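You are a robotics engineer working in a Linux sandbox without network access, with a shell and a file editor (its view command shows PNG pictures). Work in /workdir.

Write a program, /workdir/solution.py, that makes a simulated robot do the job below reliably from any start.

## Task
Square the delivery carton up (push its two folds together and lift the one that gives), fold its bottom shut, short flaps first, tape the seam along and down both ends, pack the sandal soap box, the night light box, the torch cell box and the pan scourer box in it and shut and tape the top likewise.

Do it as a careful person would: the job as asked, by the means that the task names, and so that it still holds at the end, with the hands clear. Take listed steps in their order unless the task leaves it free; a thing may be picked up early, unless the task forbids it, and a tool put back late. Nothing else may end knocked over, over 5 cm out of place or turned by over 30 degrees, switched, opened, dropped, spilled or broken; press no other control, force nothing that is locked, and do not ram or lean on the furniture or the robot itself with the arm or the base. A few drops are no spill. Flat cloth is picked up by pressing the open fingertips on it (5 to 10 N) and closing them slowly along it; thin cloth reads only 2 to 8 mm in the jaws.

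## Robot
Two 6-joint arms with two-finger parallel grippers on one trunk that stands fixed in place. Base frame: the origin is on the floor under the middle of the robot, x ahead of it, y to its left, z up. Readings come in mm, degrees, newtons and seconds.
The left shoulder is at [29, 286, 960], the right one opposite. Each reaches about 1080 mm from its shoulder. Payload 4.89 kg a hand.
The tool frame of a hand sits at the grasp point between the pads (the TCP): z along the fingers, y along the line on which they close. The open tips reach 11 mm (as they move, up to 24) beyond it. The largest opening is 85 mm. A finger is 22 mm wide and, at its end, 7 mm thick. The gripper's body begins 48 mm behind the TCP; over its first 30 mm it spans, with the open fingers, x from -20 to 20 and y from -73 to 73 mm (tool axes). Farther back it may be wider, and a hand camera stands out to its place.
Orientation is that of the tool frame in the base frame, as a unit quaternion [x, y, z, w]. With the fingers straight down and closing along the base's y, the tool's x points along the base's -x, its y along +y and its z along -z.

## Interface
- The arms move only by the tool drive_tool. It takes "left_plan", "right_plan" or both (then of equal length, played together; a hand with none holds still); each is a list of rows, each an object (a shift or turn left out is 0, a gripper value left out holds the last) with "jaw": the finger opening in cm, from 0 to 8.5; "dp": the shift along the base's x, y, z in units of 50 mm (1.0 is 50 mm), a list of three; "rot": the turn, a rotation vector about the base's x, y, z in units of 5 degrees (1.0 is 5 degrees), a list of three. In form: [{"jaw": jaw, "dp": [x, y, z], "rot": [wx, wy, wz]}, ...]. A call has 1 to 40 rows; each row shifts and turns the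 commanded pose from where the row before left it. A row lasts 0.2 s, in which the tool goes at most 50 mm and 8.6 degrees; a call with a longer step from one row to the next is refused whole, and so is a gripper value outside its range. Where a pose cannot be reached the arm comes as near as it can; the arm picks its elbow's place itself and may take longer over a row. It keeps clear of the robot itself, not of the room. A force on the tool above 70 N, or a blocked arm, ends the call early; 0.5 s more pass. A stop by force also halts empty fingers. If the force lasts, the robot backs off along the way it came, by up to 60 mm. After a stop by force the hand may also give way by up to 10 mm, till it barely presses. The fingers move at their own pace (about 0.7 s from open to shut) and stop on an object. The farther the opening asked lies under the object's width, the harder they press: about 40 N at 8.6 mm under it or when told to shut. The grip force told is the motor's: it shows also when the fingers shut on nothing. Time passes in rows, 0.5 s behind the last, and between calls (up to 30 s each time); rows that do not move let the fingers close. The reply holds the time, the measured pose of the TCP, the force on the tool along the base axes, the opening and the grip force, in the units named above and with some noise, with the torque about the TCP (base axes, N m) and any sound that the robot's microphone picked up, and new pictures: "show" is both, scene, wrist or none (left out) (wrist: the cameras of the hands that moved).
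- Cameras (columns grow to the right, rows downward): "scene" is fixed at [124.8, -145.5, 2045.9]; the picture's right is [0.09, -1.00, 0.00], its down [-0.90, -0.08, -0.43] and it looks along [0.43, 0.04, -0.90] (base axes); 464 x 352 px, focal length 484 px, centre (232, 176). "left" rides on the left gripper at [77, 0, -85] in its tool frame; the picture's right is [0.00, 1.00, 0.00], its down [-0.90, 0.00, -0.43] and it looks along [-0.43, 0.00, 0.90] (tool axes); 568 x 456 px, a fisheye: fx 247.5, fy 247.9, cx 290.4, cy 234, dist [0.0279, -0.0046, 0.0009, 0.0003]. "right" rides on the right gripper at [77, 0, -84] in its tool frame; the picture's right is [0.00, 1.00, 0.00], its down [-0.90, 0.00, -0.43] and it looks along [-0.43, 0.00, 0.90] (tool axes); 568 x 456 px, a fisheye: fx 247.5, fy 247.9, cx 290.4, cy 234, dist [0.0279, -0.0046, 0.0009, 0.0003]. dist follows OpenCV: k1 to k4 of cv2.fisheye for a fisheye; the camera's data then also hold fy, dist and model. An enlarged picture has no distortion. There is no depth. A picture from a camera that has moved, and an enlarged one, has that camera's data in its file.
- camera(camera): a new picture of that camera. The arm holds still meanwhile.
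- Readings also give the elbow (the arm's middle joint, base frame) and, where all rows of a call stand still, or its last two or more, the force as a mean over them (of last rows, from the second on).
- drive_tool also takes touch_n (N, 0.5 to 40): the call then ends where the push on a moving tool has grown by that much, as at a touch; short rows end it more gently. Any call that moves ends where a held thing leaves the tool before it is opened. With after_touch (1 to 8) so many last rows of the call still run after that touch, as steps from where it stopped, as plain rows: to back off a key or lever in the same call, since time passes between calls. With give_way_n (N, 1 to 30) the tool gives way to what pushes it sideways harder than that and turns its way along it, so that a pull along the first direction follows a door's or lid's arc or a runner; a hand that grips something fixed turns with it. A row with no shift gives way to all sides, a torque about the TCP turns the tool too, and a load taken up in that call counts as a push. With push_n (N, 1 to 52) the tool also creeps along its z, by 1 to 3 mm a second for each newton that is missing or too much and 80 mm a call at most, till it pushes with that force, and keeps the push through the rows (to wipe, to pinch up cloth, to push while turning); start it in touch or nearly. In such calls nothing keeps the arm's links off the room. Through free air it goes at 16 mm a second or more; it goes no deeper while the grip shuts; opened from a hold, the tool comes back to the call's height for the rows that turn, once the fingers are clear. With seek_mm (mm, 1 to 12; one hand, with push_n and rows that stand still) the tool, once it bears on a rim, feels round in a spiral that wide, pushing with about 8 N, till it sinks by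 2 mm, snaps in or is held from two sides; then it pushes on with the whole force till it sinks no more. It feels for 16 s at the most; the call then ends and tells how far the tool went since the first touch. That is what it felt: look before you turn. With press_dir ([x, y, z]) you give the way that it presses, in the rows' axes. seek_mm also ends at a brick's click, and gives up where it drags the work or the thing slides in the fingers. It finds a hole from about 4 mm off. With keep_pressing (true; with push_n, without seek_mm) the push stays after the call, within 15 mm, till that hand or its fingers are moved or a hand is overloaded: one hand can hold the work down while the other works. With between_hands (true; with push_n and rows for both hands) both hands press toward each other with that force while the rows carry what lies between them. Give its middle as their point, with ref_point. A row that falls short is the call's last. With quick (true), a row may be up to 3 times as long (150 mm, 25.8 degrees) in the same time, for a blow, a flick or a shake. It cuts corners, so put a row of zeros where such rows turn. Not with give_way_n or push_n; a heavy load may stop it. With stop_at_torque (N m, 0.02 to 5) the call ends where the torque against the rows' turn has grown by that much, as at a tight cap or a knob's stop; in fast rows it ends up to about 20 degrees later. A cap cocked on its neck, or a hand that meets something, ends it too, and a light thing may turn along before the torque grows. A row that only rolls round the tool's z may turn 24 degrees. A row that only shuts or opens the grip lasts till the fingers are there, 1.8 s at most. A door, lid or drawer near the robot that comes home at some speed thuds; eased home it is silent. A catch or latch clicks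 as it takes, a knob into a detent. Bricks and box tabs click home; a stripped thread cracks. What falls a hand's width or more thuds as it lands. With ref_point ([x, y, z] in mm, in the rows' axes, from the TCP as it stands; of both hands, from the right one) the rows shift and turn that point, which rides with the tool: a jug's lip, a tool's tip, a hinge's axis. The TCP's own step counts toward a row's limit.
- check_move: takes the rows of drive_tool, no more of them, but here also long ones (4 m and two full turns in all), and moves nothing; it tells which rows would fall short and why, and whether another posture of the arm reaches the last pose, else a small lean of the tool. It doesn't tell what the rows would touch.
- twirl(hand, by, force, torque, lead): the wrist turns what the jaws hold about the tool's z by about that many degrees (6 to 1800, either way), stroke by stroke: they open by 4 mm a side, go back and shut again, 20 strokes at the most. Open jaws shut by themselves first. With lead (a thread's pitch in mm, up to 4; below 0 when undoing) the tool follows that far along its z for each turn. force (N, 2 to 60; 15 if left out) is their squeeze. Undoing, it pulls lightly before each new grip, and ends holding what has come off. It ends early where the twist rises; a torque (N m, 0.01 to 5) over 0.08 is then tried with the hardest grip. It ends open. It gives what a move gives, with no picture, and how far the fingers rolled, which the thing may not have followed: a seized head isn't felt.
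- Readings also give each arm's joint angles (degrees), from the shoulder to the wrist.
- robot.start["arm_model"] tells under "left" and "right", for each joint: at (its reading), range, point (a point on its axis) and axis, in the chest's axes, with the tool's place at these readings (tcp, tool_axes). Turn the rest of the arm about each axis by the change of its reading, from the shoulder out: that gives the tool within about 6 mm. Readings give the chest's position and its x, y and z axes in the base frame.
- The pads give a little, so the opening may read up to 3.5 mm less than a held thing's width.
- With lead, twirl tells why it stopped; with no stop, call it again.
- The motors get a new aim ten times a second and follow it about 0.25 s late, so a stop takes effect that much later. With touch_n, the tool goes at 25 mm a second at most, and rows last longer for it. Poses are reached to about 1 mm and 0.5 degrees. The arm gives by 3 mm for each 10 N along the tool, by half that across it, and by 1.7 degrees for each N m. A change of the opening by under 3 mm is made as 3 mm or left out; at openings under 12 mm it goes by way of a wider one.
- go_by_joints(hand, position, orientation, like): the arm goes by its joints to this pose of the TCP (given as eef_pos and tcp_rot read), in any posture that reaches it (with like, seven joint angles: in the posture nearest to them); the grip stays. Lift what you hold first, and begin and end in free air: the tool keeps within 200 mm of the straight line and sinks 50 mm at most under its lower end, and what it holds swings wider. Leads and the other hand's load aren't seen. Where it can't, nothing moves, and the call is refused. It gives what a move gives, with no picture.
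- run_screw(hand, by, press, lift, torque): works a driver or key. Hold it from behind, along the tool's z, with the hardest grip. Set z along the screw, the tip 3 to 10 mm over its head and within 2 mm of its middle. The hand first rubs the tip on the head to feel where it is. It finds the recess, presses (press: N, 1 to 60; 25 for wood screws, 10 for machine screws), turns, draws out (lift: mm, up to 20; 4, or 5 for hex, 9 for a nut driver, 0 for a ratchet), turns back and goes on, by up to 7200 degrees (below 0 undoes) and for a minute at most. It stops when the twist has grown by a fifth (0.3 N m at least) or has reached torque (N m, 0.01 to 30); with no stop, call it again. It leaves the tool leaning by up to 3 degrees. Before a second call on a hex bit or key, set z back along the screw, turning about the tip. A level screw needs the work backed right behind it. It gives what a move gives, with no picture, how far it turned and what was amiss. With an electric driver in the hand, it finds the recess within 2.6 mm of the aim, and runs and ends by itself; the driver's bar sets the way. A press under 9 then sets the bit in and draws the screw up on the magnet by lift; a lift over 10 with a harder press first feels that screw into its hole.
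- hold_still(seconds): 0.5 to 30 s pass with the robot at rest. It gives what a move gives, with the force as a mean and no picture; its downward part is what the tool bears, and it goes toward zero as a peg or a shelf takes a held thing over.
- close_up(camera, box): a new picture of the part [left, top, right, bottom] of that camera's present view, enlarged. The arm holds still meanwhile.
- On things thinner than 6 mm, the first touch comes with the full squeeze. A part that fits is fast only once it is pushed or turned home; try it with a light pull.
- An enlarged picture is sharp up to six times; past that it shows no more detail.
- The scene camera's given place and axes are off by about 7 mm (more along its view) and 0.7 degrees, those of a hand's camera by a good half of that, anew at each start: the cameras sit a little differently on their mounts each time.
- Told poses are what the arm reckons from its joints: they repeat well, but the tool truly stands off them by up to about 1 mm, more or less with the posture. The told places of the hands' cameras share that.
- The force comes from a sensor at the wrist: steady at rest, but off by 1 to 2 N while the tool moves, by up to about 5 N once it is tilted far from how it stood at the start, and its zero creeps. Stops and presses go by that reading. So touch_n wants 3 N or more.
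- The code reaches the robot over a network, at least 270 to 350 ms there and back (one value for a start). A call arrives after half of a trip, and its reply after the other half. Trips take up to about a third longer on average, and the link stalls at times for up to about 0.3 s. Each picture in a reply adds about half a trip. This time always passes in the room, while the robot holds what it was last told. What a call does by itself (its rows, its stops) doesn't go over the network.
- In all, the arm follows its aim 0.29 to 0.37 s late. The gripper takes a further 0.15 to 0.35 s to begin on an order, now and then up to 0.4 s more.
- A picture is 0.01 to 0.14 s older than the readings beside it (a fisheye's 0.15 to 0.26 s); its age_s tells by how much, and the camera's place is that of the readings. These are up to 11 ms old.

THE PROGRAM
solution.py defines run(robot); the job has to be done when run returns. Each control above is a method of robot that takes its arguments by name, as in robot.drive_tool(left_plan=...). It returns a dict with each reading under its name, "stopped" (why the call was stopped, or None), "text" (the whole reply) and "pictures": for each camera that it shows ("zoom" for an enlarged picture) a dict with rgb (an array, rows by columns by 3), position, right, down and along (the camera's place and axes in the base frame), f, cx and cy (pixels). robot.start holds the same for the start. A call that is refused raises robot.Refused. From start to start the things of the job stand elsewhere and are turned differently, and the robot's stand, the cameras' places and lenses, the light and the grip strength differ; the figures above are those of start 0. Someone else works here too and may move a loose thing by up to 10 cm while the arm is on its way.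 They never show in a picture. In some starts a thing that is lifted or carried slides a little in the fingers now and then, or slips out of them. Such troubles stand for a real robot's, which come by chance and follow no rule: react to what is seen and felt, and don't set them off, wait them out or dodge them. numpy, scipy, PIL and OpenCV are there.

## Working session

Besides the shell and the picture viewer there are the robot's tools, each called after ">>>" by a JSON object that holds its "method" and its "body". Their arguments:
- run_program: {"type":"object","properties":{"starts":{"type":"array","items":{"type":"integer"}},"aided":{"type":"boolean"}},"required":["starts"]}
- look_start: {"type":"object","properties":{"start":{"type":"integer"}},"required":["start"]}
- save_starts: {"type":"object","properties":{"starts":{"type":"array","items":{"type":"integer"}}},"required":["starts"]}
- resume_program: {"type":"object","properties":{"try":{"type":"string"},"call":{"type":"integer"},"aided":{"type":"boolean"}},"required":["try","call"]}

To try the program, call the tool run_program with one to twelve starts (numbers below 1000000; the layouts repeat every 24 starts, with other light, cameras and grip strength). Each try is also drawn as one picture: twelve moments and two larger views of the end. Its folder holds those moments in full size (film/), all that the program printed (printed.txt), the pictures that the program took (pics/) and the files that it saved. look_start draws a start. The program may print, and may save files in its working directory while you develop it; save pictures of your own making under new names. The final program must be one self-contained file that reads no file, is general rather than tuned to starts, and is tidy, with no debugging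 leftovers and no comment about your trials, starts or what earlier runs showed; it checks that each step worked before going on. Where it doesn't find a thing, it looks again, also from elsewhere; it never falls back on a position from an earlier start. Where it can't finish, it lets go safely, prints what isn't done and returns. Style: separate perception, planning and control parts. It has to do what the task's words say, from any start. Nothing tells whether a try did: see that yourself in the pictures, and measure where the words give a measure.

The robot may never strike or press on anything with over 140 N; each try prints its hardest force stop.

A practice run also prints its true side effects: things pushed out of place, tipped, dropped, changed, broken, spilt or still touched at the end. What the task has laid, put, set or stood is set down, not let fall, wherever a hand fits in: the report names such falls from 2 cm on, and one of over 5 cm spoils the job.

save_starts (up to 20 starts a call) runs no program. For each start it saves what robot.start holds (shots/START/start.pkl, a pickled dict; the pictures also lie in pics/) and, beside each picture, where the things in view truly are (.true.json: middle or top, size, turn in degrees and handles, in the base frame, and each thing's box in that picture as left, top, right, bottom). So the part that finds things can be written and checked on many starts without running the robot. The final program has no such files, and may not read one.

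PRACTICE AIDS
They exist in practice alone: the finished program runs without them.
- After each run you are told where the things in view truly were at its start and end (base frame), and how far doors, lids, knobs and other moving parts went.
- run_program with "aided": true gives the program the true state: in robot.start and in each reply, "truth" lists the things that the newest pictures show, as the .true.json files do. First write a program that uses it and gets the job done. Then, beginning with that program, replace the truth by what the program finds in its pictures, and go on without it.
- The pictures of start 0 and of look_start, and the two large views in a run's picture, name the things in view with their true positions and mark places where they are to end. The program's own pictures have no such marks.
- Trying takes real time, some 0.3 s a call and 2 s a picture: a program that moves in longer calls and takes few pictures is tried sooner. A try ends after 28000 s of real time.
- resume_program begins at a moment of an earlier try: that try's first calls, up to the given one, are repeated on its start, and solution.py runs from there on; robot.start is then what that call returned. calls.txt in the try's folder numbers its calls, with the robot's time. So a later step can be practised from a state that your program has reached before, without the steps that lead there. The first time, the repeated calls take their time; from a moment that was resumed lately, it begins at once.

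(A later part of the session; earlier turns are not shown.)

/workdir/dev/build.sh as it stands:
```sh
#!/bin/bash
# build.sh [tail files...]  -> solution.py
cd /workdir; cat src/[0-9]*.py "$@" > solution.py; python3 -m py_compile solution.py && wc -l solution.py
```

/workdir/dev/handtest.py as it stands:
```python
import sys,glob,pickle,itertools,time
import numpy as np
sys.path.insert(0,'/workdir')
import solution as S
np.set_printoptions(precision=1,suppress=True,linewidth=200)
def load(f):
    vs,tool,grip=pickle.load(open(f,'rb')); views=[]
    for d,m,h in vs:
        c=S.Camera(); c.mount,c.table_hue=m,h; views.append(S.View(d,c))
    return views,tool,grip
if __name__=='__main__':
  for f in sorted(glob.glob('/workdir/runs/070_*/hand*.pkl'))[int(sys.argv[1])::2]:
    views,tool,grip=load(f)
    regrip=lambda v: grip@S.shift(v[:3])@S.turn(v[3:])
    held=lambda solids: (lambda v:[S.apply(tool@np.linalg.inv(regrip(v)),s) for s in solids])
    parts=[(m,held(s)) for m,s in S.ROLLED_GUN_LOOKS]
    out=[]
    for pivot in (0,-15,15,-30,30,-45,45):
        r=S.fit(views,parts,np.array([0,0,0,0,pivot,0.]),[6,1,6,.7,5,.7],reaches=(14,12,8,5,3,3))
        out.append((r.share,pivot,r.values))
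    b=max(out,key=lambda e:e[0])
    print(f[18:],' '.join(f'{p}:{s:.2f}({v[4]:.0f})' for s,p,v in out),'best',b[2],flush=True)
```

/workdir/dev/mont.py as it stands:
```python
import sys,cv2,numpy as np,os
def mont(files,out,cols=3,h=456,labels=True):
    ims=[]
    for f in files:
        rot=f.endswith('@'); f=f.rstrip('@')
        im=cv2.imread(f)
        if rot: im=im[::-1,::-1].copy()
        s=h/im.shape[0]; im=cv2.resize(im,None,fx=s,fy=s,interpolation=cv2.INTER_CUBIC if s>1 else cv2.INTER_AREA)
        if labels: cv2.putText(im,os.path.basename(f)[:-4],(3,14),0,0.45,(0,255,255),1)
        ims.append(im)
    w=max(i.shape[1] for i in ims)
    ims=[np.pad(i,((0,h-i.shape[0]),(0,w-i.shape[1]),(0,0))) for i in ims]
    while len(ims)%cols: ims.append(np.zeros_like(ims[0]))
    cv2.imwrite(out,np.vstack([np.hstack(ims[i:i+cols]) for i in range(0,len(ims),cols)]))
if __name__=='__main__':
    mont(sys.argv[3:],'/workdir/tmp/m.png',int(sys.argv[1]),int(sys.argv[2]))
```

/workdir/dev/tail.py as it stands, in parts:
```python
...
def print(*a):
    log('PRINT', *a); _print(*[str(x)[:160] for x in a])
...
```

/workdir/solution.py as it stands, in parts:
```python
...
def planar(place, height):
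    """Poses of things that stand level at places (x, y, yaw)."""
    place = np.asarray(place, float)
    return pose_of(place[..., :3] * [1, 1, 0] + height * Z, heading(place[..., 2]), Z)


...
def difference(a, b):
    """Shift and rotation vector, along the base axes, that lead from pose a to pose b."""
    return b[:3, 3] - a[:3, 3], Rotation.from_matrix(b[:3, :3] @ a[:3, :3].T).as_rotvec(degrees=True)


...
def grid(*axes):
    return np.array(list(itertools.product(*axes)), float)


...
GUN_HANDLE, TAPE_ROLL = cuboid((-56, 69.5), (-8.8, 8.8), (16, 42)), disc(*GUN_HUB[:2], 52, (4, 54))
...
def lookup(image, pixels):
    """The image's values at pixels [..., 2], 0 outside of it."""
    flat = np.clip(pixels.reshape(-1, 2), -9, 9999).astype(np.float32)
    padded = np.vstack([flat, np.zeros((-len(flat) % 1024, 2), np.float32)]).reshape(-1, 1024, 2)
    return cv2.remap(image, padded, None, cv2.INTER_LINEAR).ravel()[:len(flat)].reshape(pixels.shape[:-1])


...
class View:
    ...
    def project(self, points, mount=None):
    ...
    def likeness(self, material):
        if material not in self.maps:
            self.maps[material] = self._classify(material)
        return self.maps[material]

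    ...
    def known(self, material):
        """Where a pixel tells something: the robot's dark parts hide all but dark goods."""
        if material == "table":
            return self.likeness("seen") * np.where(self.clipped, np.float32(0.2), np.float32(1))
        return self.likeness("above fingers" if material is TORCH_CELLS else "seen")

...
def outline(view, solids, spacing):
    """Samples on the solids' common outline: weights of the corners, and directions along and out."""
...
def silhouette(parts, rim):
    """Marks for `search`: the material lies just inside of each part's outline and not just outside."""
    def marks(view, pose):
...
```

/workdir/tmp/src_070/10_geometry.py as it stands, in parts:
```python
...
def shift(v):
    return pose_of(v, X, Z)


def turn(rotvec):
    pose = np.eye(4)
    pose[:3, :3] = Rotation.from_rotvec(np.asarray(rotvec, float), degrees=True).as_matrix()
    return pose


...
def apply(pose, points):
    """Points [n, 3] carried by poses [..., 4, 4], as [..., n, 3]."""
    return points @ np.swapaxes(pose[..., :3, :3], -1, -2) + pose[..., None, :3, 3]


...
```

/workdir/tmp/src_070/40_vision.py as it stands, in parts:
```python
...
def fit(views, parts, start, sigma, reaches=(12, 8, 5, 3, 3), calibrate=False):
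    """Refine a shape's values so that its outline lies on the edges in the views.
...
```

View /workdir/tmp/m.png

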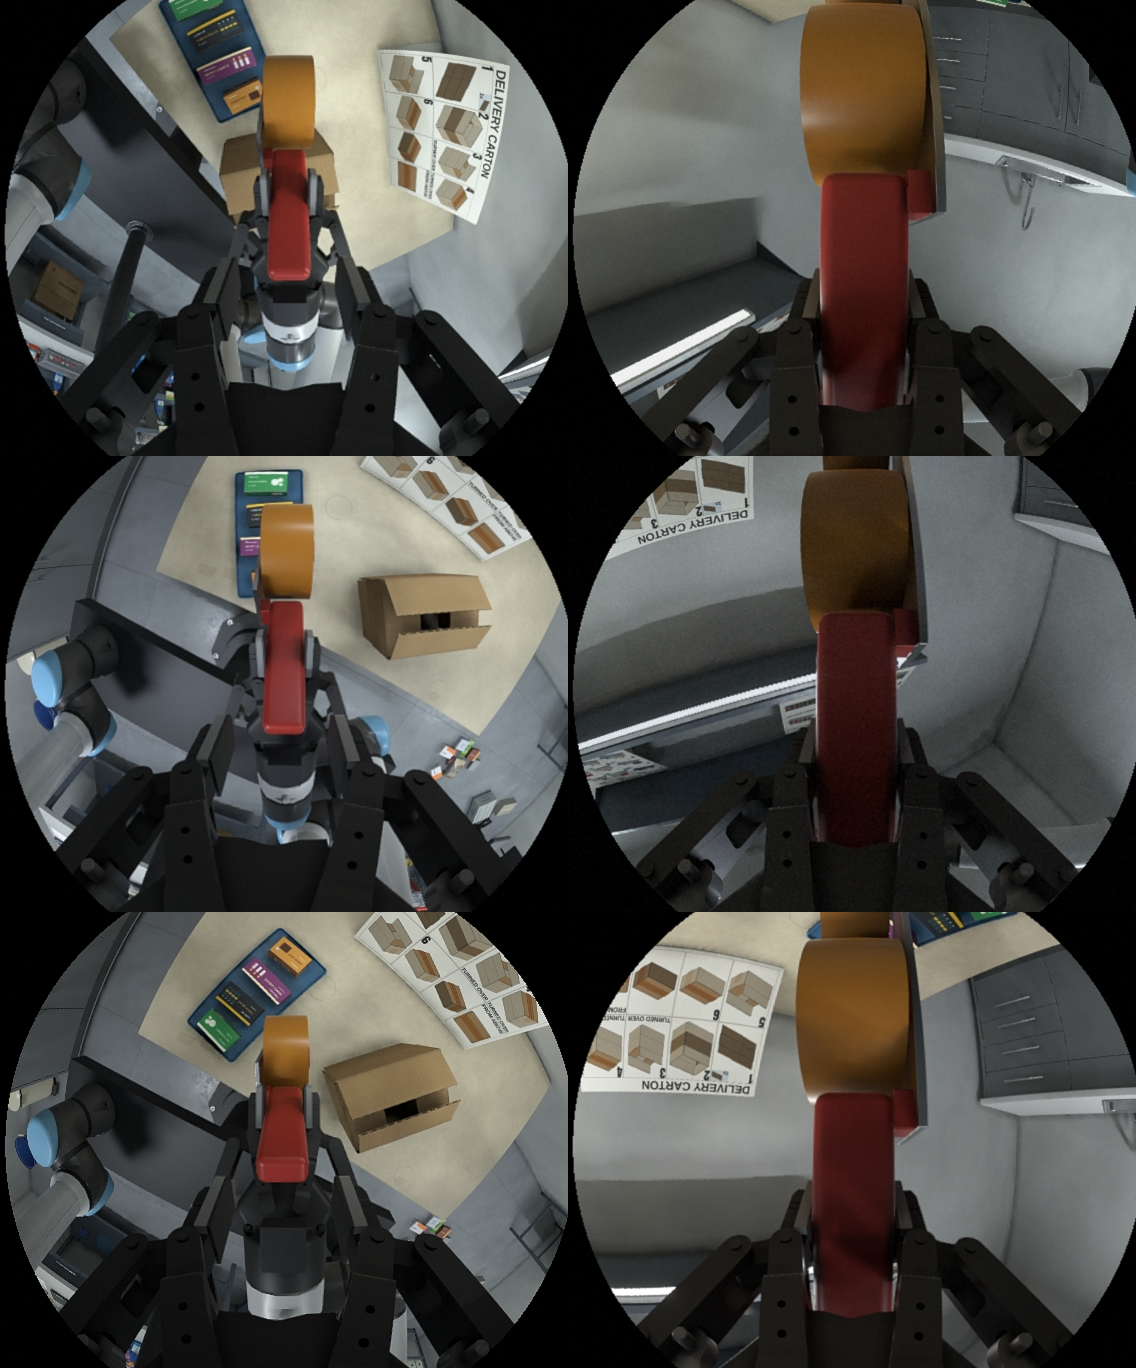

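```bash
cd /workdir && grep -n "^def fit" -A48 src/40_vision.py; grep -n "^def " src/40_vision.py; grep -n "^def gun_grip" -A8 src/50_manoeuvres.py; sed -n 88,109p src/30_shapes.py
```

```text
227:def fit(views, parts, start, sigma, reaches=(12, 8, 5, 3, 3), calibrate=False):
228-    """Refine a shape's values so that its outline lies on the edges in the views.
229-
230-    `parts` is a list of (material, function from the values to solids); `sigma` says how far the
231-    values may stray from `start`. With `calibrate` the cameras' mounts are fitted too. Returns the
232-    values, the share of the visible outline that was met in the better views, and the values' spread.
233-    """
234-    cameras = list(dict.fromkeys(view.camera for view in views)) if calibrate else []
235-    count = len(start)
236-    prior = np.r_[start, np.zeros(6 * len(cameras))]
237-    sigma = np.r_[sigma, [3, 3, 4, 0.4, 0.4, 0.4] * len(cameras)]
238-    values = np.concatenate([start] + [camera.mount for camera in cameras]).astype(float)
239-    for reach in reaches:
240-        marks, visible = [], dict.fromkeys(views, 0)
241-        for (k, (material, shape)), view in itertools.product(enumerate(parts), views):
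242-            solids = shape(values[:count])
243-            weights, tangents, outwards = outline(view, solids, 7)
244-            edge, normal, found, seen = find_edges(view, material, weights @ np.vstack(solids), tangents, outwards, reach)
245-            marks.append((k, view, weights[found], edge[found], normal[found]))
246-            visible[view] += (seen | found).sum()
247-
248-        def residuals(trial):
249-            corners = [np.vstack(shape(trial[:count])) for _, shape in parts]
250-            mounts = dict(zip(cameras, trial[count:].reshape(-1, 6)))
251-            return np.concatenate([dot(view.project(weights @ corners[k], mounts.get(view.camera)) - edge, normal)
252-                                   for k, view, weights, edge, normal in marks])
253-
254-        miss = residuals(values)
255-        slope = np.column_stack([(residuals(values + step) - miss) / 0.05 for step in 0.05 * np.eye(len(values))])
256-        change = np.zeros(len(values))
257-        for _ in range(4):
258-            trust = 0.25 / (1 + ((miss + slope @ change) / (0.4 + 0.15 * reach)) ** 2)
259-            information = slope.T @ (trust[:, None] * slope) + np.diag(1 / sigma ** 2)
260-            change = np.linalg.solve(information, (prior - values) / sigma ** 2 - slope.T @ (trust * miss))
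261-        values = values + change
262-        for camera, mount in zip(cameras, values[count:].reshape(-1, 6)):
263-            camera.mount = mount
264-    sources = np.array([view for _, view, weights, _, _ in marks for _ in weights])
265-    met = Counter(sources[abs(miss + slope @ change) < 1.5])
266-    telling = sorted(views, key=lambda view: -met[view])[:max(2, (len(views) + 1) // 2)]
267-    share = sum(met[view] for view in telling) / max(sum(visible[view] for view in telling), 20)
268-    return Fit(values[:count], share, np.sqrt(np.diag(np.linalg.inv(information)))[:count])
269-
270-
271-def placed(shape, height):
272-    """A function from (x, y, yaw, further values of the shape) to its solids in the base frame."""
273-    def solids(values):
274-        pose = planar(values[:3], height)
275-        return [apply(pose, solid) for solid in (shape(*values[3:]) if callable(shape) else shape)]
8:def ramp(value, low, high):
12:def hues_of(rgb):
17:def lookup(image, pixels):
120:def learn_table_hue(views):
131:def outline(view, solids, spacing):
165:def silhouette(parts, rim):
180:def leaflet_marks(_, pose):
189:def search(views, marks, height, centre, reach, yaws, step):
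203:def find_edges(view, material, points, tangents, outwards, reach):
227:def fit(views, parts, start, sigma, reaches=(12, 8, 5, 3, 3), calibrate=False):
271:def placed(shape, height):
284:def plan_views(views, material, height):
291:def plan_view(views, material, height):
296:def densest(chart, size):
302:def table_height_by_sight(views):
311:def table_place(views, height):
231:def gun_grip(tilt, along=44):
232-    """The tool's pose in the gun's frame when it holds the handle, `tilt` off the handle's line."""
233-    return pose_of([along, 0, GUN_HEIGHT + 3], X * sind(tilt) + Z * cosd(tilt), X * cosd(tilt) - Z * sind(tilt))
234-
235-
236-TAPING_GRIP = gun_grip(45)
237-DROOPED_GRIP = shift([2, 0, -3]) @ gun_grip(42.5)  # what the gun's weight makes of it
238-FETCHING_GRIPS = [gun_grip(tilt, 28) for tilt in (45, 52, 65, 80, 100)]  # clear of the plate
239-


def leaflet_face(across, up):
    """Points on the leaflet's leaning face: `across` in mm, `up` as a share of its height."""
    return np.array([(x, -96 + 151 * t, 265 * t) for x in across for t in up])


# The table, and in its frame the wall behind it with the shelf.
TABLE_HALF = np.array([350.0, 600.0])
WALL_AND_SHELF = [cuboid((335, 650), (-1500, 1500), (-700, 1500)), cuboid((130, 650), (-750, 750), (640, 1500))]
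TRAY = [cuboid((-80, 80), (-160, 160), (0, 14))]
LEAFLET = [np.vstack([cuboid((-210, 210), (-96, 96), (0,)), leaflet_face((-210, 210), (1,)),
                      cuboid((-210, 210), (96,), (265,))])]
GUN_HANDLE, TAPE_ROLL = cuboid((-56, 69.5), (-8.8, 8.8), (16, 42)), disc(*GUN_HUB[:2], 52, (4, 54))
GUN_RED = [GUN_HANDLE, disc(*GUN_HUB[:2], 36.8, (52.4, 54.4))]
GUN_LOOKS = [("red", GUN_RED), ("roll", [TAPE_ROLL] + GUN_RED)]
# Where it lies rolled over, its plate hides most of the roll.
ROLLED_GUN_LOOKS = [("red", [GUN_HANDLE]), ("roll", [TAPE_ROLL[TAPE_ROLL[:, 1] > 35], GUN_HANDLE])]
GUN_BALLS = np.array([(-40, 0, 29, 20), (0, 0, 29, 20), (60, 0, 29, 20), (130, 26, 29, 59), (185, -12, 27, 36),
                      (228, -32, 27, 31)], float)
GUN_BULK = [cuboid((-58, 80), (-12, 12), (0, 46)), cuboid((76, 184), (-30, 79), (0, 58)),
            cuboid((180, 247), (-48, 20), (0, 55))]
```

```bash
cd /workdir && cat > dev/handtest2.py <<'E'
import sys,glob,pickle,itertools,time
sys.path.insert(0,'/workdir/dev')
from handtest import *
LOOKS={'full':[("red",[S.GUN_HANDLE]),("roll",[S.TAPE_ROLL,S.GUN_HANDLE])],'handle':[("red",[S.GUN_HANDLE])]}
for f in sorted(glob.glob('/workdir/runs/070_*/hand*.pkl'))[int(sys.argv[1])::2]:
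    views,tool,grip=load(f)
    regrip=lambda v: grip@S.shift(v[:3])@S.turn(v[3:])
    held=lambda solids: (lambda v:[S.apply(tool@np.linalg.inv(regrip(v)),s) for s in solids])
    for name,looks in LOOKS.items():
        parts=[(m,held(s)) for m,s in looks]
        out=[];t=time.time()
        for pivot in (0,-15,15,-30,30,-45,45):
            r=S.fit(views,parts,np.array([0,0,0,0,pivot,0.]),[12,1,12,.7,10,.7],reaches=(25,20,14,12,8,5,3,3))
            out.append((r.share,pivot,r.values))
        b=max(out,key=lambda e:e[0])
        print(f[18:],name,' '.join(f'{s:.2f}({v[4]:.0f})' for s,p,v in out),'best',b[2],f'{time.time()-t:.1f}s',flush=True)
E
export OMP_NUM_THREADS=1; (python3 dev/handtest2.py 0 > tmp/h0.txt &  python3 dev/handtest2.py 1 > tmp/h1.txt; wait); sort tmp/h0.txt tmp/h1.txt
```

```text
start135/hand198.pkl full 0.41(20) 0.38(6) 0.42(27) 0.32(-35) 0.42(27) 0.39(-51) 0.41(27) best [-0.8 -1.5  5.2 -0.7 27.   0.6] 0.5s
start135/hand198.pkl handle 0.40(6) 0.42(3) 0.40(8) 0.13(-36) 0.17(30) 0.18(-53) 0.21(39) best [ -2.3   1.2 -18.2  -0.1   3.    0.1] 0.2sTraceback (most recent call last):
  File "/workdir/dev/handtest2.py", line 13, in <module>
    r=S.fit(views,parts,np.array([0,0,0,0,pivot,0.]),[12,1,12,.7,10,.7],reaches=(25,20,14,12,8,5,3,3))
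  File "/workdir/solution.py", line 581, in fit
    edge, normal, found, seen = find_edges(view, material, weights @ np.vstack(solids), tangents, outwards, reach)
                                ~~~~~~~~~~^^^^^^^^^^^^^^^^^^^^^^^^^^^^^^^^^^^^^^^^^^^^^^^^^^^^^^^^^^^^^^^^^^^^^^^^
  File "/workdir/solution.py", line 547, in find_edges
    steps = np.arange(-limit.max() - 3, limit.max() + 3.1, 0.5)
                       ~~~~~~~~~^^
    return umr_maximum(a, axis, None, out, keepdims, initial, where)
ValueError: zero-size array to reduction operation maximum which has no identity
Traceback (most recent call last):
  File "/workdir/dev/handtest2.py", line 13, in <module>
    r=S.fit(views,parts,np.array([0,0,0,0,pivot,0.]),[12,1,12,.7,10,.7],reaches=(25,20,14,12,8,5,3,3))
  File "/workdir/solution.py", line 581, in fit
    edge, normal, found, seen = find_edges(view, material, weights @ np.vstack(solids), tangents, outwards, reach)
                                ~~~~~~~~~~^^^^^^^^^^^^^^^^^^^^^^^^^^^^^^^^^^^^^^^^^^^^^^^^^^^^^^^^^^^^^^^^^^^^^^^^
  File "/workdir/solution.py", line 547, in find_edges
    steps = np.arange(-limit.max() - 3, limit.max() + 3.1, 0.5)
                       ~~~~~~~~~^^
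ValueError: zero-size array to reduction operation maximum which has no identity
```

```bash
cd /workdir && sed -n 1,226p src/40_vision.py
```

```text
# ======================================================================================
# Perception: cameras, colours, and the fit of a shape's outline to pictures
# ======================================================================================
USUAL_HEIGHT = 750.0  # of a work table
TABLE_HUE = np.array([0.034, 0.131])  # in a picture with no colour cast


def ramp(value, low, high):
    return np.clip((value - low) / (high - low), 0, 1).astype(np.float32)


def hues_of(rgb):
    """How much redder than green, and greener than blue, pixels are."""
    return -np.diff(np.log(rgb + 6), axis=-1)


def lookup(image, pixels):
    """The image's values at pixels [..., 2], 0 outside of it."""
    flat = np.clip(pixels.reshape(-1, 2), -9, 9999).astype(np.float32)
    padded = np.vstack([flat, np.zeros((-len(flat) % 1024, 2), np.float32)]).reshape(-1, 1024, 2)
    return cv2.remap(image, padded, None, cv2.INTER_LINEAR).ravel()[:len(flat)].reshape(pixels.shape[:-1])


class Camera:
    """What is learnt about one camera: its mount's error and the table's hue in its pictures."""

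    def __init__(self):
        self.mount = np.zeros(6)
        self.table_hue = TABLE_HUE


class View:
    """One picture with its geometry and its maps of how much each pixel looks like a material."""

    def __init__(self, picture, camera):
        self.data, self.camera = picture, camera
        self.told = pose_of(picture["position"], np.array(picture["right"]), picture["along"])
        self.rgb = rgb = cv2.GaussianBlur(np.asarray(picture["rgb"], np.float32), (0, 0), 0.6)
        self.light = rgb.mean(-1) / np.percentile(rgb.mean(-1), 92)
        self.clipped = rgb.max(-1) > 250
        self.maps = {}

    def pose(self, mount=None):
        mount = self.camera.mount if mount is None else mount
        return self.told @ shift(mount[:3]) @ turn(mount[3:])

    def project(self, points, mount=None):
        pose, data = self.pose(mount), self.data
        pose = pose.astype(points.dtype)
        x, y, z = np.moveaxis((points - pose[:3, 3]) @ pose[:3, :3], -1, 0)
        if data.get("model") == "fisheye":
            off_axis = np.hypot(x, y) + 1e-9
            angle = np.arctan2(off_axis, z)
            (k1, k2, k3, k4), square = map(float, data["dist"]), angle ** 2
            scale = angle * (1 + square * (k1 + square * (k2 + square * (k3 + square * k4)))) / off_axis
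        else:
            scale = 1 / np.maximum(z, 1e-3)
        return np.stack([data["cx"] + data["f"] * x * scale, data["cy"] + data.get("fy", data["f"]) * y * scale], -1)

    def colours(self, points):
        """The two hues, the lightness and whether it is clipped, where points lie in the picture."""
        pixels = self.project(points)
        layers = (*np.moveaxis(hues_of(self.rgb), -1, 0), self.light, self.clipped)
        return np.stack([lookup(np.ascontiguousarray(layer, np.float32), pixels) for layer in layers], -1)

    def bright_hues(self, points):
        colours = self.colours(points)
        return colours[(colours[:, 2] > 0.6) & (colours[:, 3] == 0), :2]

    def likeness(self, material):
        if material not in self.maps:
            self.maps[material] = self._classify(material)
        return self.maps[material]

    def tints(self):
        """The two hues beyond the table's, with the camera's colour cast taken out."""
        cast = np.r_[0, np.cumsum(TABLE_HUE - self.camera.table_hue)]
        return np.moveaxis(hues_of(self.rgb * np.exp(cast.mean() - cast)) - TABLE_HUE, -1, 0)

    def _classify(self, material):
        red, yellow = self.tints
        warm, light = red + yellow, self.light
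        if isinstance(material, Goods):
            distance = np.hypot(red - material.hue[0], yellow - material.hue[1])
            own = ramp(distance, 0.42, 0.25)
            if material is TORCH_CELLS:
                own = ramp(distance, 0.25, 0.12) * ramp(light, 0.55, 0.4)
            if material is SOAP:
                own = np.maximum(own, ramp(red - yellow, 0.06, 0.16) * ramp(warm, 0, 0.12) * ramp(red, 0.7, 0.55))
            own = own * ramp(light, 0.04, 0.08)
            close_by = ramp(cv2.GaussianBlur(own, (0, 0), 4), 0.03, 0.1)
            stripe = ramp(light, 0.45, 0.6) * (1 - self.likeness("tray")) * (1 - self.likeness("table"))
            return np.maximum(own, close_by * stripe * (1 - self.likeness("card") * (material is not TORCH_CELLS)))
        rules = {
            "seen": lambda: np.maximum(ramp(light, 0.25, 0.36), ramp(np.hypot(red + 0.03, yellow + 0.11), 0.14, 0.24)),
            "above fingers": lambda: np.maximum(self.likeness("seen"), ramp(light, 0.03, 0.06) * self._upper_half()),
            "card": lambda: ramp(warm, 0.05, 0.25) * ramp(abs(red - 0.4 * warm), 0.25, 0.15),
            "red": lambda: ramp(red - 0.3 * yellow, 0.25, 0.65) * ramp(yellow, -0.35, -0.25),
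            "roll": lambda: np.maximum(ramp(warm, 0.3, 0.6) * ramp(yellow, -0.35, -0.25), self.likeness("red")),
            "tray": lambda: ramp(warm, -0.3, -0.55) * ramp(yellow, -0.05, -0.2),
            "table": lambda: (np.maximum(ramp(abs(warm - 0.01), 0.11, 0.06), self.clipped * ramp(warm, -0.13, -0.09))
                              * ramp(abs(red), 0.12, 0.08) * ramp(light, 0.3, 0.45)),
            "paper": lambda: np.maximum(ramp(warm, -0.04, -0.1), self.clipped) * ramp(light, 0.45, 0.6),
            "print": lambda: ramp(warm, -0.06, 0.06),
        }
        return rules[material]().astype(np.float32)

    def known(self, material):
        """Where a pixel tells something: the robot's dark parts hide all but dark goods."""
        if material == "table":
            return self.likeness("seen") * np.where(self.clipped, np.float32(0.2), np.float32(1))
        return self.likeness("above fingers" if material is TORCH_CELLS else "seen")

    def _upper_half(self):
        rows = np.arange(len(self.light))[:, None]
        return (rows < self.data["cy"] + 15) | (self.data.get("model") != "fisheye")


def learn_table_hue(views):
    """The table is the largest bright surface before the robot; the carton on it is the largest that is a set step warmer."""
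    area = grid(np.arange(400, 951, 6), np.arange(-600, 451, 6), [USUAL_HEIGHT])
    for camera in {view.camera for view in views}:
        hues = np.vstack([view.bright_hues(area) for view in views if view.camera is camera])
        warm = hues.sum(1)
        centres = np.arange(-0.5, 0.9, 0.01)
        table, card = ((abs(warm - column(centres + step)) < 0.025).mean(1) for step in (0, 0.3))
        camera.table_hue = np.median(hues[abs(warm - centres[np.argmax(table ** 2 * (card + 0.003))]) < 0.03], axis=0)


def outline(view, solids, spacing):
    """Samples on the solids' common outline: weights of the corners, and directions along and out."""
    corners = np.vstack(solids)
    eye = view.pose()[:3, 3]
    gaze = pose_of(eye, X + 0.3 * Y, corners.mean(0) - eye)

    def flatten(points):
        local = (points - eye) @ gaze[:3, :3]
        return 300 * local[..., :2] / np.maximum(local[..., 2:], 5)

    weights, tangents, outwards, hulls, first = [], [], [], [], 0
    for solid in solids:
        hull = first + cv2.convexHull(flatten(solid).astype(np.float32), returnPoints=False).ravel()
        hulls.append(flatten(corners[hull]))
        for a, b in zip(hull, np.roll(hull, -1)):
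            count = max(1, int(np.linalg.norm(corners[b] - corners[a]) / spacing))
            t = (np.arange(count) + 0.5) / count
            block = np.zeros((count, len(corners)))
            block[:, a], block[:, b] = 1 - t, t
            out = unit(np.cross(corners[b] - corners[a], corners[a] - eye))
            weights.append(block)
            tangents += [unit(corners[b] - corners[a])] * count
            outwards += [out * np.sign(out @ (corners[a] - solid.mean(0)))] * count
        first += len(solid)
    weights, tangents, outwards = np.vstack(weights), np.array(tangents), np.array(outwards)
    beside = flatten(weights @ corners + 0.8 * outwards)
    free = np.ones(len(weights), bool)
    for hull in hulls:
        edges, offsets = np.roll(hull, -1, 0) - hull, beside[:, None] - hull
        side = edges[:, 0] * offsets[..., 1] - edges[:, 1] * offsets[..., 0]
        free &= (side > 0).any(1) & (side < 0).any(1)
    return weights[free], tangents[free], outwards[free]


def silhouette(parts, rim):
    """Marks for `search`: the material lies just inside of each part's outline and not just outside."""
    def marks(view, pose):
        found = []
        for material, solids in parts:
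            solids = [apply(pose, solid) for solid in solids]
            corners = np.vstack(solids)
            weights, _, out = outline(view, solids, np.ptp(corners, axis=0).max() / 12)
            found += [(weights @ corners - 0.8 * rim * out, material, 1), (weights @ corners + rim * out, material, -1)]
            if len(parts) == 1:
                found.append(((weights @ corners + corners.mean(0)) / 2, material, 0.5))
        return found
    return marks


def leaflet_marks(_, pose):
    """The leaflet has two rows of four brown drawings on white paper, and table before it."""
    columns = np.array([-146, -48, 51, 149])
    drawings = leaflet_face(np.r_[columns - 18, columns + 18], (0.2, 0.28, 0.62, 0.72))
    paper = np.vstack([leaflet_face(np.arange(-195, 196, 30), (0.06, 0.4)), leaflet_face((-202, 202), (0.2, 0.3, 0.6, 0.7))])
    before = grid(np.arange(-195, 196, 30), [-112], [0])
    return [(apply(pose, drawings), "print", 1), (apply(pose, paper), "paper", 1), (apply(pose, before), "paper", -0.5)]


def search(views, marks, height, centre, reach, yaws, step):
    """The place, within `reach` of `centre`, at which the marks fall best on their materials."""
    steps = np.arange(-reach, reach + 1, step)
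    offsets = grid(steps, steps, [0])
    scores = np.zeros((len(yaws), len(offsets)))
    for (k, yaw), view in itertools.product(enumerate(yaws), views):
        for points, material, weight in marks(view, planar([*centre, yaw], height)):
            pixels = view.project((points + offsets[:, None]).astype(np.float32))
            votes = (lookup(view.likeness(material), pixels) - 0.5) * lookup(view.known(material), pixels)
            scores[k] += weight * votes.mean(1) / len(views)
    k, best = np.unravel_index(scores.argmax(), scores.shape)
    return np.array([*(offsets[best, :2] + centre), yaws[k]]), scores.max()


def find_edges(view, material, points, tangents, outwards, reach):
    """For outline samples: the material's nearest edge pixel, its weighted normal, whether found, whether in sight."""
    pixels = view.project(points)
    normals = unit(view.project(points + tangents) - pixels)[:, ::-1] * [1, -1]
    per_mm = dot(view.project(points + outwards) - pixels, normals)
    normals, per_mm = normals * np.sign(per_mm)[:, None], abs(per_mm)
    limit = np.clip(reach * per_mm, 2, 20)
    steps = np.arange(-limit.max() - 3, limit.max() + 3.1, 0.5)
    line = pixels[:, None] + steps[:, None] * normals[:, None]
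    along = normals[:, None, ::-1] * [1, -1]
    profile = sum(lookup(view.likeness(material), line + k * along) for k in (-1, 0, 1)) / 3
    drop = cv2.filter2D(profile, -1, np.array([[1, 1, 1, 1, 0, -1, -1, -1, -1]]) / 4, borderType=cv2.BORDER_REPLICATE)
    known = cv2.erode(lookup(view.known(material), line), np.ones((1, 13)))
    merit = drop * (known > 0.3) * (abs(steps) <= limit[:, None]) * (1 - 0.3 * (steps / limit[:, None]) ** 2)
    best = merit.argmax(1)
    near = (abs(steps - steps[best, None]) <= 1) * np.maximum(drop, 1e-6) ** 2
    offset = (near * steps).sum(1) / near.sum(1)
    visible = known[:, np.argmin(abs(steps))] > 0.3
    return pixels + offset[:, None] * normals, normals / np.hypot(1, per_mm)[:, None], merit.max(1) > 0.3, visible


Fit = namedtuple("Fit", "values share spread")
```

```bash
cd /workdir && grep -n "search(" src/*.py; cat > dev/handtest2.py <<'E'
import sys,glob,pickle,itertools,time,cv2
sys.path.insert(0,'/workdir/dev')
from handtest import *
from solution import *
LOOKS={'full':[("red",[S.GUN_HANDLE]),("roll",[S.TAPE_ROLL,S.GUN_HANDLE])],'rolled':S.ROLLED_GUN_LOOKS}
def search2(views, marks, plane, centre, reach, yaws, step):
    steps = np.arange(-reach, reach + 1, step)
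    offsets = grid(steps, steps, [0])
    scores = np.zeros((len(yaws), len(offsets)))
    for (k, yaw), view in itertools.product(enumerate(yaws), views):
        for points, material, weight in marks(view, plane@planar([*centre, yaw], 0)):
            pixels = view.project((points + (offsets@plane[:3,:3].T)[:, None]).astype(np.float32))
            votes = (lookup(view.likeness(material), pixels) - 0.5) * lookup(view.known(material), pixels)
            scores[k] += weight * votes.mean(1) / len(views)
    k, best = np.unravel_index(scores.argmax(), scores.shape)
    return np.array([*(offsets[best, :2] + centre), yaws[k]]), scores.max()
ims=[]
for f in sorted(glob.glob('/workdir/runs/070_*/hand*.pkl'))[int(sys.argv[1])::2]:
    views,tool,grip=load(f)
    for name,looks in LOOKS.items():
        t=time.time()
        plane=tool@turn(-90*X); rel=np.linalg.inv(plane)@tool@np.linalg.inv(grip)
        pl,sc=search2(views,silhouette([(m,[apply(rel,s) for s in ss]) for m,ss in looks],4),plane,(0,0),36,np.arange(-60,61,4),3)
        g0=np.linalg.inv(plane@planar(pl,0)@rel)@tool
        regrip=lambda v: g0@S.shift(v[:3])@S.turn(v[3:])
        held=lambda solids: (lambda v:[S.apply(tool@np.linalg.inv(regrip(v)),s) for s in solids])
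        parts=[(m,held(s)) for m,s in looks]
        r=S.fit(views,parts,np.zeros(6),[6,1,6,.7,4,.7],reaches=(8,5,3,3))
        d=np.linalg.inv(grip)@regrip(r.values)
        print(f[18:],name,pl,f'{sc:.2f} share {r.share:.2f}',r.values,'total',*difference(np.eye(4),d),f'{time.time()-t:.1f}s',flush=True)
        if name=='full':
            row=[]
            for v in views:
                im=np.ascontiguousarray(v.data['rgb']).astype(np.uint8).copy()
                for s in held([TAPE_ROLL,GUN_HANDLE])(r.values):
                    w,_,_=outline(v,[s],4)
                    for p in v.project(w@s): cv2.circle(im,tuple(int(round(c)) for c in p),1,(0,255,0),-1)
                row.append(im[:400,190:390])
            cv2.imwrite('/workdir/tmp/hh_'+f[23:-4].replace('/','_')+'.png',np.hstack(row)[...,::-1])
E
export OMP_NUM_THREADS=1; (python3 dev/handtest2.py 0 > tmp/h0.txt &  python3 dev/handtest2.py 1 > tmp/h1.txt; wait); sort tmp/h0.txt tmp/h1.txt
```

```text
src/40_vision.py:189:def search(views, marks, height, centre, reach, yaws, step):
src/45_scene.py:96:    def _search(self, thing, views, form, centre, reach, yaws, calibrate=False):
src/45_scene.py:101:            place, score = search(views, marks, self.height, centre, reach, sector, step)
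src/45_scene.py:102:            finer = search(views, marks, self.height, place[:2], step, place[2] + np.arange(-9, 10, 3), step / 3)
src/45_scene.py:113:                elsewhere = self._search(thing, views, form, thing.place[:2], 132, thing.place[2] + np.arange(-48, 49, 12))
src/45_scene.py:130:        found = self._search(thing, views, thing.form, densest(chart, thing.size), 40 + thing.size / 2, yaws, calibrate)
src/45_scene.py:142:            results[roll] = self._search(thing, views, thing.form, thing.place[:2], 240, np.arange(0, thing.period, 12))
src/45_scene.py:187:        place, score = search(views, leaflet_marks, self.height, self.table.place[:2], 400, np.arange(-170, -9, 10), 16)
src/45_scene.py:190:        self.leaflet.place, _ = search(views, leaflet_marks, self.height, place[:2], 20, place[2] + np.arange(-8, 9, 2), 4)
src/60_control.py:73:                row, hand = re.search(r"row (\d+) \((\w+) hand", stop).groups()Traceback (most recent call last):
  File "/workdir/dev/handtest2.py", line 23, in <module>
    pl,sc=search2(views,silhouette([(m,[apply(rel,s) for s in ss]) for m,ss in looks],4),plane,(0,0),36,np.arange(-60,61,4),3)
          ~~~~~~~^^^^^^^^^^^^^^^^^^^^^^^^^^^^^^^^^^^^^^^^^^^^^^^^^^^^^^^^^^^^^^^^^^^^^^^^^^^^^^^^^^^^^^^^^^^^^^^^^^^^^^^^^^^^^
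  File "/workdir/dev/handtest2.py", line 13, in search2
    votes = (lookup(view.likeness(material), pixels) - 0.5) * lookup(view.known(material), pixels)
             ~~~~~~^^^^^^^^^^^^^^^^^^^^^^^^^^^^^^^^^
  File "/workdir/solution.py", line 358, in lookup
    return cv2.remap(image, padded, None, cv2.INTER_LINEAR).ravel()[:len(flat)].reshape(pixels.shape[:-1])
           ~~~~~~~~~^^^^^^^^^^^^^^^^^^^^^^^^^^^^^^^^^^^^^^^
cv2.error: OpenCV(4.12.0) /io/opencv/modules/imgproc/src/imgwarp.cpp:1703: error: (-215:Assertion failed) !_map1.empty() in function 'remap'

Traceback (most recent call last):
  File "/workdir/dev/handtest2.py", line 23, in <module>
    pl,sc=search2(views,silhouette([(m,[apply(rel,s) for s in ss]) for m,ss in looks],4),plane,(0,0),36,np.arange(-60,61,4),3)
          ~~~~~~~^^^^^^^^^^^^^^^^^^^^^^^^^^^^^^^^^^^^^^^^^^^^^^^^^^^^^^^^^^^^^^^^^^^^^^^^^^^^^^^^^^^^^^^^^^^^^^^^^^^^^^^^^^^^^
  File "/workdir/dev/handtest2.py", line 13, in search2
    votes = (lookup(view.likeness(material), pixels) - 0.5) * lookup(view.known(material), pixels)
             ~~~~~~^^^^^^^^^^^^^^^^^^^^^^^^^^^^^^^^^
  File "/workdir/solution.py", line 358, in lookup
    return cv2.remap(image, padded, None, cv2.INTER_LINEAR).ravel()[:len(flat)].reshape(pixels.shape[:-1])
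           ~~~~~~~~~^^^^^^^^^^^^^^^^^^^^^^^^^^^^^^^^^^^^^^^
cv2.error: OpenCV(4.12.0) /io/opencv/modules/imgproc/src/imgwarp.cpp:1703: error: (-215:Assertion failed) !_map1.empty() in function 'remap'
```

```bash
cd /workdir && sed -i 's/^            pixels = view.project((points + (offsets/            if not len(points): continue\n&/' dev/handtest2.py; export OMP_NUM_THREADS=1; (python3 dev/handtest2.py 0 > tmp/h0.txt &  python3 dev/handtest2.py 1 > tmp/h1.txt; wait); sort tmp/h0.txt tmp/h1.txt
```

```text
Traceback (most recent call last):
  File "/workdir/dev/handtest2.py", line 31, in <module>
    print(f[18:],name,pl,f'{sc:.2f} share {r.share:.2f}',r.values,'total',*difference(np.eye(4),d),f'{time.time()-t:.1f}s',flush=True)
    ~~~~~^^^^^^^^^^^^^^^^^^^^^^^^^^^^^^^^^^^^^^^^^^^^^^^^^^^^^^^^^^^^^^^^^^^^^^^^^^^^^^^^^^^^^^^^^^^^^^^^^^^^^^^^^^^^^^^^^^^^^^^^^^^^^
TypeError: print() got an unexpected keyword argument 'flush'
Traceback (most recent call last):
  File "/workdir/dev/handtest2.py", line 31, in <module>
    print(f[18:],name,pl,f'{sc:.2f} share {r.share:.2f}',r.values,'total',*difference(np.eye(4),d),f'{time.time()-t:.1f}s',flush=True)
    ~~~~~^^^^^^^^^^^^^^^^^^^^^^^^^^^^^^^^^^^^^^^^^^^^^^^^^^^^^^^^^^^^^^^^^^^^^^^^^^^^^^^^^^^^^^^^^^^^^^^^^^^^^^^^^^^^^^^^^^^^^^^^^^^^^
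TypeError: print() got an unexpected keyword argument 'flush'
```

```bash
cd /workdir && dev/build.sh; export OMP_NUM_THREADS=1; (python3 dev/handtest2.py 0 > tmp/h0.txt &  python3 dev/handtest2.py 1 > tmp/h1.txt; wait); sort tmp/h0.txt tmp/h1.txt; python3 dev/mont.py 5 300 $(ls tmp/hh_*.png | head -30)
```

```text
2610 solution.py
start118/hand517.pkl full [  6.  -9. -24.] 1.22 share 0.53 [ 0.  -0.5  1.1  0.1  0.3 -0.6] total [-8.7 -0.5 -4.8] [ 0.  24.3 -0.6] 0.4s
start118/hand517.pkl rolled [  6.  -6. -24.] 1.17 share 0.49 [-0.7 -0.5 -1.2  0.1  0.1 -0.7] total [-9.  -0.5 -3.8] [-0.  24.1 -0.7] 0.3s
start135/hand198.pkl full [  0.   0. -24.] 1.15 share 0.36 [-2.6 -1.   3.9 -0.6  2.7  0.3] total [-0.8 -1.   4.6] [-0.5 26.7  0.4] 0.4s
start135/hand198.pkl rolled [-27.   3.   4.] 1.05 share 0.39 [-1.2  1.6 -4.6  0.1  2.9  0.1] total [25.9  1.6  0.2] [ 0.1 -1.1  0.1] 0.3s
start135/hand206.pkl full [ -6.  -3. -24.] 1.35 share 0.51 [ 0.8 -0.6  0.5  0.6 -1.3  0.2] total [ 5.2 -0.6 -5. ] [ 0.6 22.7  0.1] 0.4s
start135/hand206.pkl rolled [-12.  -6. -20.] 1.11 share 0.45 [-4.3 -0.9  2.   0.4  2.1  0.1] total [ 5.9 -0.9 -6.4] [ 0.5 22.1  0.1] 0.3s
start24/hand117.pkl full [  0.  -3. -40.] 1.32 share 0.50 [-4.3 -0.9  3.6 -0.8  0.9  0.3] total [-2.9 -0.9  3.2] [-0.6 40.9  0.5] 0.3s
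start24/hand117.pkl rolled [  0.  -3. -36.] 1.16 share 0.30 [-3.2  0.9 -0.  -0.1  1.7  0.8] total [-4.4  0.9 -0.5] [ 0.1 37.7  0.8] 0.3s
start30/hand109.pkl full [-6.  0. -8.] 1.20 share 0.39 [ 1.1 -0.1 -5.8 -0.1 -3.8  0.1] total [ 6.3 -0.1 -6.7] [-0.1  4.2  0.1] 0.3s
start30/hand109.pkl rolled [-6.  0. -8.] 1.04 share 0.37 [ -2.3   0.6 -12.8   0.   -5.5  -0.2] total [  1.9   0.6 -13.2] [ 0.   2.5 -0.2] 0.3s
start30/hand158.pkl full [  0.  -6. -40.] 1.37 share 0.46 [-4.9  1.5  2.8  0.1  2.1 -0.2] total [-5.7  1.5  0.7] [ 0.  42.1 -0.2] 0.3s
start30/hand158.pkl rolled [  0.  -6. -36.] 1.16 share 0.36 [-3.9  1.9 -0.6  0.3  1.   0. ] total [-7.   1.9 -3.1] [ 0.3 37.  -0.1] 0.3s
start31/hand104.pkl full [-3.  0. -8.] 1.28 share 0.38 [-1.5  0.4 -3.8  0.  -1.5  0.2] total [ 0.9  0.4 -4. ] [0.  6.5 0.2] 0.3s
start31/hand104.pkl rolled [-3.  0. -8.] 1.06 share 0.29 [-0.6  1.  -7.4  0.  -3.2  0.2] total [ 1.3  1.  -7.6] [0.  4.8 0.2] 0.3s
start31/hand113.pkl full [-9. -3.  8.] 1.42 share 0.62 [-0.3  0.7  0.9  0.8 -0.2 -0.3] total [ 8.9  0.7 -0.9] [ 0.8 -8.2 -0.2] 0.4s
start31/hand113.pkl rolled [-9. -3.  8.] 1.28 share 0.51 [-0.2  0.5  0.7  0.6 -0.5 -0.2] total [ 9.   0.5 -1. ] [ 0.6 -8.5 -0.2] 0.3s
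start31/hand206.pkl full [-3.  0. -8.] 1.31 share 0.42 [-1.7  0.7 -3.8  0.2 -1.1 -0.1] total [ 0.8  0.7 -4. ] [ 0.2  6.9 -0.1] 0.3s
start31/hand206.pkl rolled [-3.  0. -8.] 1.09 share 0.33 [-2.3  1.3 -5.4  0.2 -1.5  0.1] total [-0.   1.3 -5.4] [0.2 6.5 0.1] 0.3s
start31/hand214.pkl full [-6. -3.  8.] 1.53 share 0.53 [ 2.2 -0.5  1.5  0.5 -0.5  0.2] total [ 8.3 -0.5 -0.3] [ 0.5 -8.5  0.2] 0.4s
start31/hand214.pkl rolled [-6. -3.  8.] 1.40 share 0.54 [ 2.4 -1.8  1.6  0.3 -0.7  0.5] total [ 8.5 -1.8 -0.2] [ 0.2 -8.7  0.5] 0.3s
start38/hand111.pkl full [ 3. -9. -4.] 1.29 share 0.48 [ 2.7  0.8 -5.6 -0.2 -0.5 -0.1] total [ -1.3   0.8 -14.6] [-0.2  3.5 -0.1] 0.4s
start38/hand111.pkl rolled [ 3. -9. -4.] 1.06 share 0.31 [ 2.6  1.  -6.2 -0.1 -0.8  0.3] total [ -1.4   1.  -15.1] [-0.1  3.2  0.3] 0.3s
start38/hand120.pkl full [-12.  -6.   4.] 1.35 share 0.51 [-0.7  0.3 -0.3  0.7  0.  -0.3] total [11.8  0.3 -5.5] [ 0.7 -4.  -0.3] 0.4s
start38/hand120.pkl rolled [-12.  -9.   4.] 1.23 share 0.43 [-0.5 -0.3  1.9  0.5 -0.4 -0.2] total [12.  -0.3 -6.3] [ 0.5 -4.4 -0.1] 0.3s
start38/hand176.pkl full [  6.  -6. -24.] 1.30 share 0.50 [ 0.2 -1.3  4.9 -1.2  1.7  0.4] total [-5.7 -1.3  1.4] [-1.1 25.7  0.7] 0.4s
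start38/hand176.pkl rolled [-15.   6.   0.] 1.07 share 0.39 [-2.4  0.2 -2.8 -0.1 -1.7 -0.1] total [12.6  0.2  3.2] [-0.1 -1.7 -0.1] 0.3s
start38/hand183.pkl full [ 12.  -9. -36.] 1.22 share 0.40 [-3.   0.   1.6 -1.   1.2  0.3] total [-16.5   0.    2.8] [-0.9 37.2  0.6] 0.4s
start38/hand183.pkl rolled [-12.  -3.   4.] 1.06 share 0.40 [-4.6  0.4 -2.6 -0.   2.5 -0.2] total [ 7.8  0.4 -5.1] [-0.  -1.5 -0.2] 0.3s
start38/hand190.pkl full [  9.  -3. -40.] 1.24 share 0.47 [-5.7 -0.8  2.7 -1.3  0.6  0.7] total [-11.4  -0.8   9.2] [-1.  40.6  1.2] 0.4s
start38/hand190.pkl rolled [-24.  -6.  -4.] 1.06 share 0.39 [-5.8  0.9  4.4  0.1  0.9  0. ] total [18.1  0.9 -2.9] [0.1 4.9 0. ] 0.3s
start38/hand199.pkl full [-21. -18. -16.] 1.36 share 0.56 [ 2.7  0.9  1.9 -0.1 -1.5 -0.5] total [ 18.3   0.9 -22. ] [-0.2 14.5 -0.5] 0.4s
start38/hand199.pkl rolled [-27. -21. -12.] 1.23 share 0.42 [-3.6  0.3  2.2  0.1  1.6  0.1] total [ 19.    0.3 -23.2] [ 0.2 13.6  0.1] 0.3s
start38/hand203.pkl full [-24. -18. -16.] 1.16 share 0.59 [-2.   0.7  1.8 -0.4  0.2 -0.4] total [ 16.7   0.7 -21.6] [-0.5 16.2 -0.3] 0.4s
start38/hand203.pkl rolled [-24. -18. -16.] 1.12 share 0.50 [-1.7  0.6  1.  -0.5  0.1 -0.4] total [ 16.7   0.6 -22.5] [-0.6 16.1 -0.3] 0.3s
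start5010/hand108.pkl full [  3.  -3. -24.] 1.21 share 0.46 [-1.  -1.4  2.3 -0.6  2.4  0.7] total [-3.9 -1.4  1. ] [-0.5 26.4  0.8] 0.4s
start5010/hand108.pkl rolled [-15.   0.   0.] 1.03 share 0.35 [-3.7 -0.2  2.1  0.2 -0.3 -0.3] total [11.3 -0.2  2.1] [ 0.2 -0.3 -0.3] 0.3s
start5010/hand224.pkl full [ 0. -6. -4.] 1.21 share 0.51 [ 3.3  0.6 -9.2  0.  -1.7 -0. ] total [  2.2   0.6 -15.3] [ 0.   2.3 -0. ] 0.4s
start5010/hand224.pkl rolled [-12.   0.   8.] 1.02 share 0.37 [ 1.7  0.7 -6.8  0.2  3.4  0.1] total [14.5  0.7 -4.8] [ 0.2 -4.6  0.1] 0.3s
start5010/hand232.pkl full [-6. -3.  8.] 1.20 share 0.52 [ 0.8  0.5  1.2  0.9 -0.8 -0.3] total [ 7.   0.5 -0.8] [ 1.  -8.8 -0.2] 0.4s
start5010/hand232.pkl rolled [-6. -3.  8.] 1.05 share 0.42 [ 0.7  0.1  0.1  1.  -1.3 -0.3] total [ 7.   0.1 -1.9] [ 1.1 -9.3 -0.2] 0.3s
start51/hand322.pkl full [  6.   3. -40.] 0.99 share 0.37 [ 2.  -0.7 -2.7 -0.8 -0.1  0.2] total [-2.8 -0.7  2.8] [-0.7 39.9  0.4] 0.4s
start51/hand322.pkl rolled [-21.  -3.  -4.] 0.97 share 0.28 [-2.9  0.5  0.8  0.1 -0.1 -0.9] total [17.9  0.5 -3.5] [ 0.   3.9 -0.9] 0.3s
start51/hand328.pkl full [  6.   3. -40.] 1.00 share 0.29 [ 1.9 -0.5 -1.4 -0.7  0.4  0. ] total [-2.1 -0.5  3.9] [-0.6 40.4  0.3] 0.4s
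start51/hand328.pkl rolled [-21.  -3.  -4.] 0.96 share 0.24 [-2.4  0.5  0.6  0.1  0.2 -0.7] total [18.4  0.5 -3.7] [ 0.   4.2 -0.7] 0.3s
start51/hand334.pkl full [  0.  -3. -36.] 0.99 share 0.29 [-3.   0.1  1.3 -0.5  2.5 -0.1] total [-3.4  0.1  0.5] [-0.5 38.5  0. ] 0.3s
start51/hand334.pkl rolled [-24.  -3.  -4.] 0.94 share 0.26 [-4.7  0.5  0.   0.1  0.3 -0.7] total [19.   0.5 -4.3] [ 0.1  4.3 -0.7] 0.3s
start51/hand372.pkl full [  3.   0. -12.] 1.16 share 0.43 [ 1.5 -0.3 -3.7 -0.5 -2.4  0. ] total [-2.3 -0.3 -3.4] [-0.5  9.6  0.1] 0.4s
start51/hand372.pkl rolled [-12.   0.   4.] 1.00 share 0.38 [ 0.4  1.9 -5.4 -0.   2.8 -0. ] total [12.7  1.9 -4.5] [-0.  -1.2 -0. ] 0.3s
start51/hand381.pkl full [ -9.  -3. -12.] 1.03 share 0.44 [-0.8 -0.7  0.3  1.4  1.4  0.1] total [ 7.4 -0.7 -4.3] [ 1.4 13.4 -0. ] 0.4s
start51/hand381.pkl rolled [ -9.  -3. -12.] 0.96 share 0.43 [-0.3 -0.7 -1.6  1.   1.  -0. ] total [ 7.5 -0.7 -6.3] [ 1.  13.  -0.1] 0.3s
start92/hand190.pkl full [ 3. -9. -4.] 1.27 share 0.48 [ 4.1  1.  -5.  -0.3 -1.8 -0. ] total [  0.1   1.  -14. ] [-0.3  2.2  0. ] 0.4s
start92/hand190.pkl rolled [ 0. -6. -4.] 1.05 share 0.32 [ 1.2  1.2 -7.8 -0.1 -1.9  0.2] total [  0.2   1.2 -13.9] [-0.1  2.1  0.2] 0.3s
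start92/hand273.pkl full [  6.  -6. -16.] 1.24 share 0.40 [ 0.4 -0.1  1.  -0.5  3.7  0.5] total [-6.8 -0.1 -3.2] [-0.4 19.7  0.5] 0.3s
start92/hand273.pkl rolled [-9.  0.  8.] 1.16 share 0.33 [-1.6  0.3 -1.3 -0.2 -0.1 -0.2] total [ 7.5  0.3 -0.3] [-0.2 -8.1 -0.2] 0.3s
start93/hand204.pkl full [-3. -3. -4.] 1.25 share 0.45 [ 4.9  0.6 -4.7  0.1 -2.1 -0.3] total [ 7.3  0.6 -8.2] [ 0.1  1.9 -0.4] 0.4s
start93/hand204.pkl rolled [-3. -3. -4.] 1.08 share 0.40 [ 0.1  1.  -7.5 -0.1 -2.3  0.2] total [  2.4   1.  -10.7] [-0.1  1.7  0.2] 0.3s
start93/hand213.pkl full [-12. -15. -20.] 1.37 share 0.57 [-0.7 -1.4  1.8  0.6  0.2  0.2] total [  6.1  -1.4 -16.3] [ 0.7 20.2  0.1] 0.4s
start93/hand213.pkl rolled [-12. -15. -20.] 1.23 share 0.53 [ 0.  -1.6  0.9  0.4 -0.   0.1] total [  6.5  -1.6 -17.4] [ 0.4 20.   0. ] 0.3s
```

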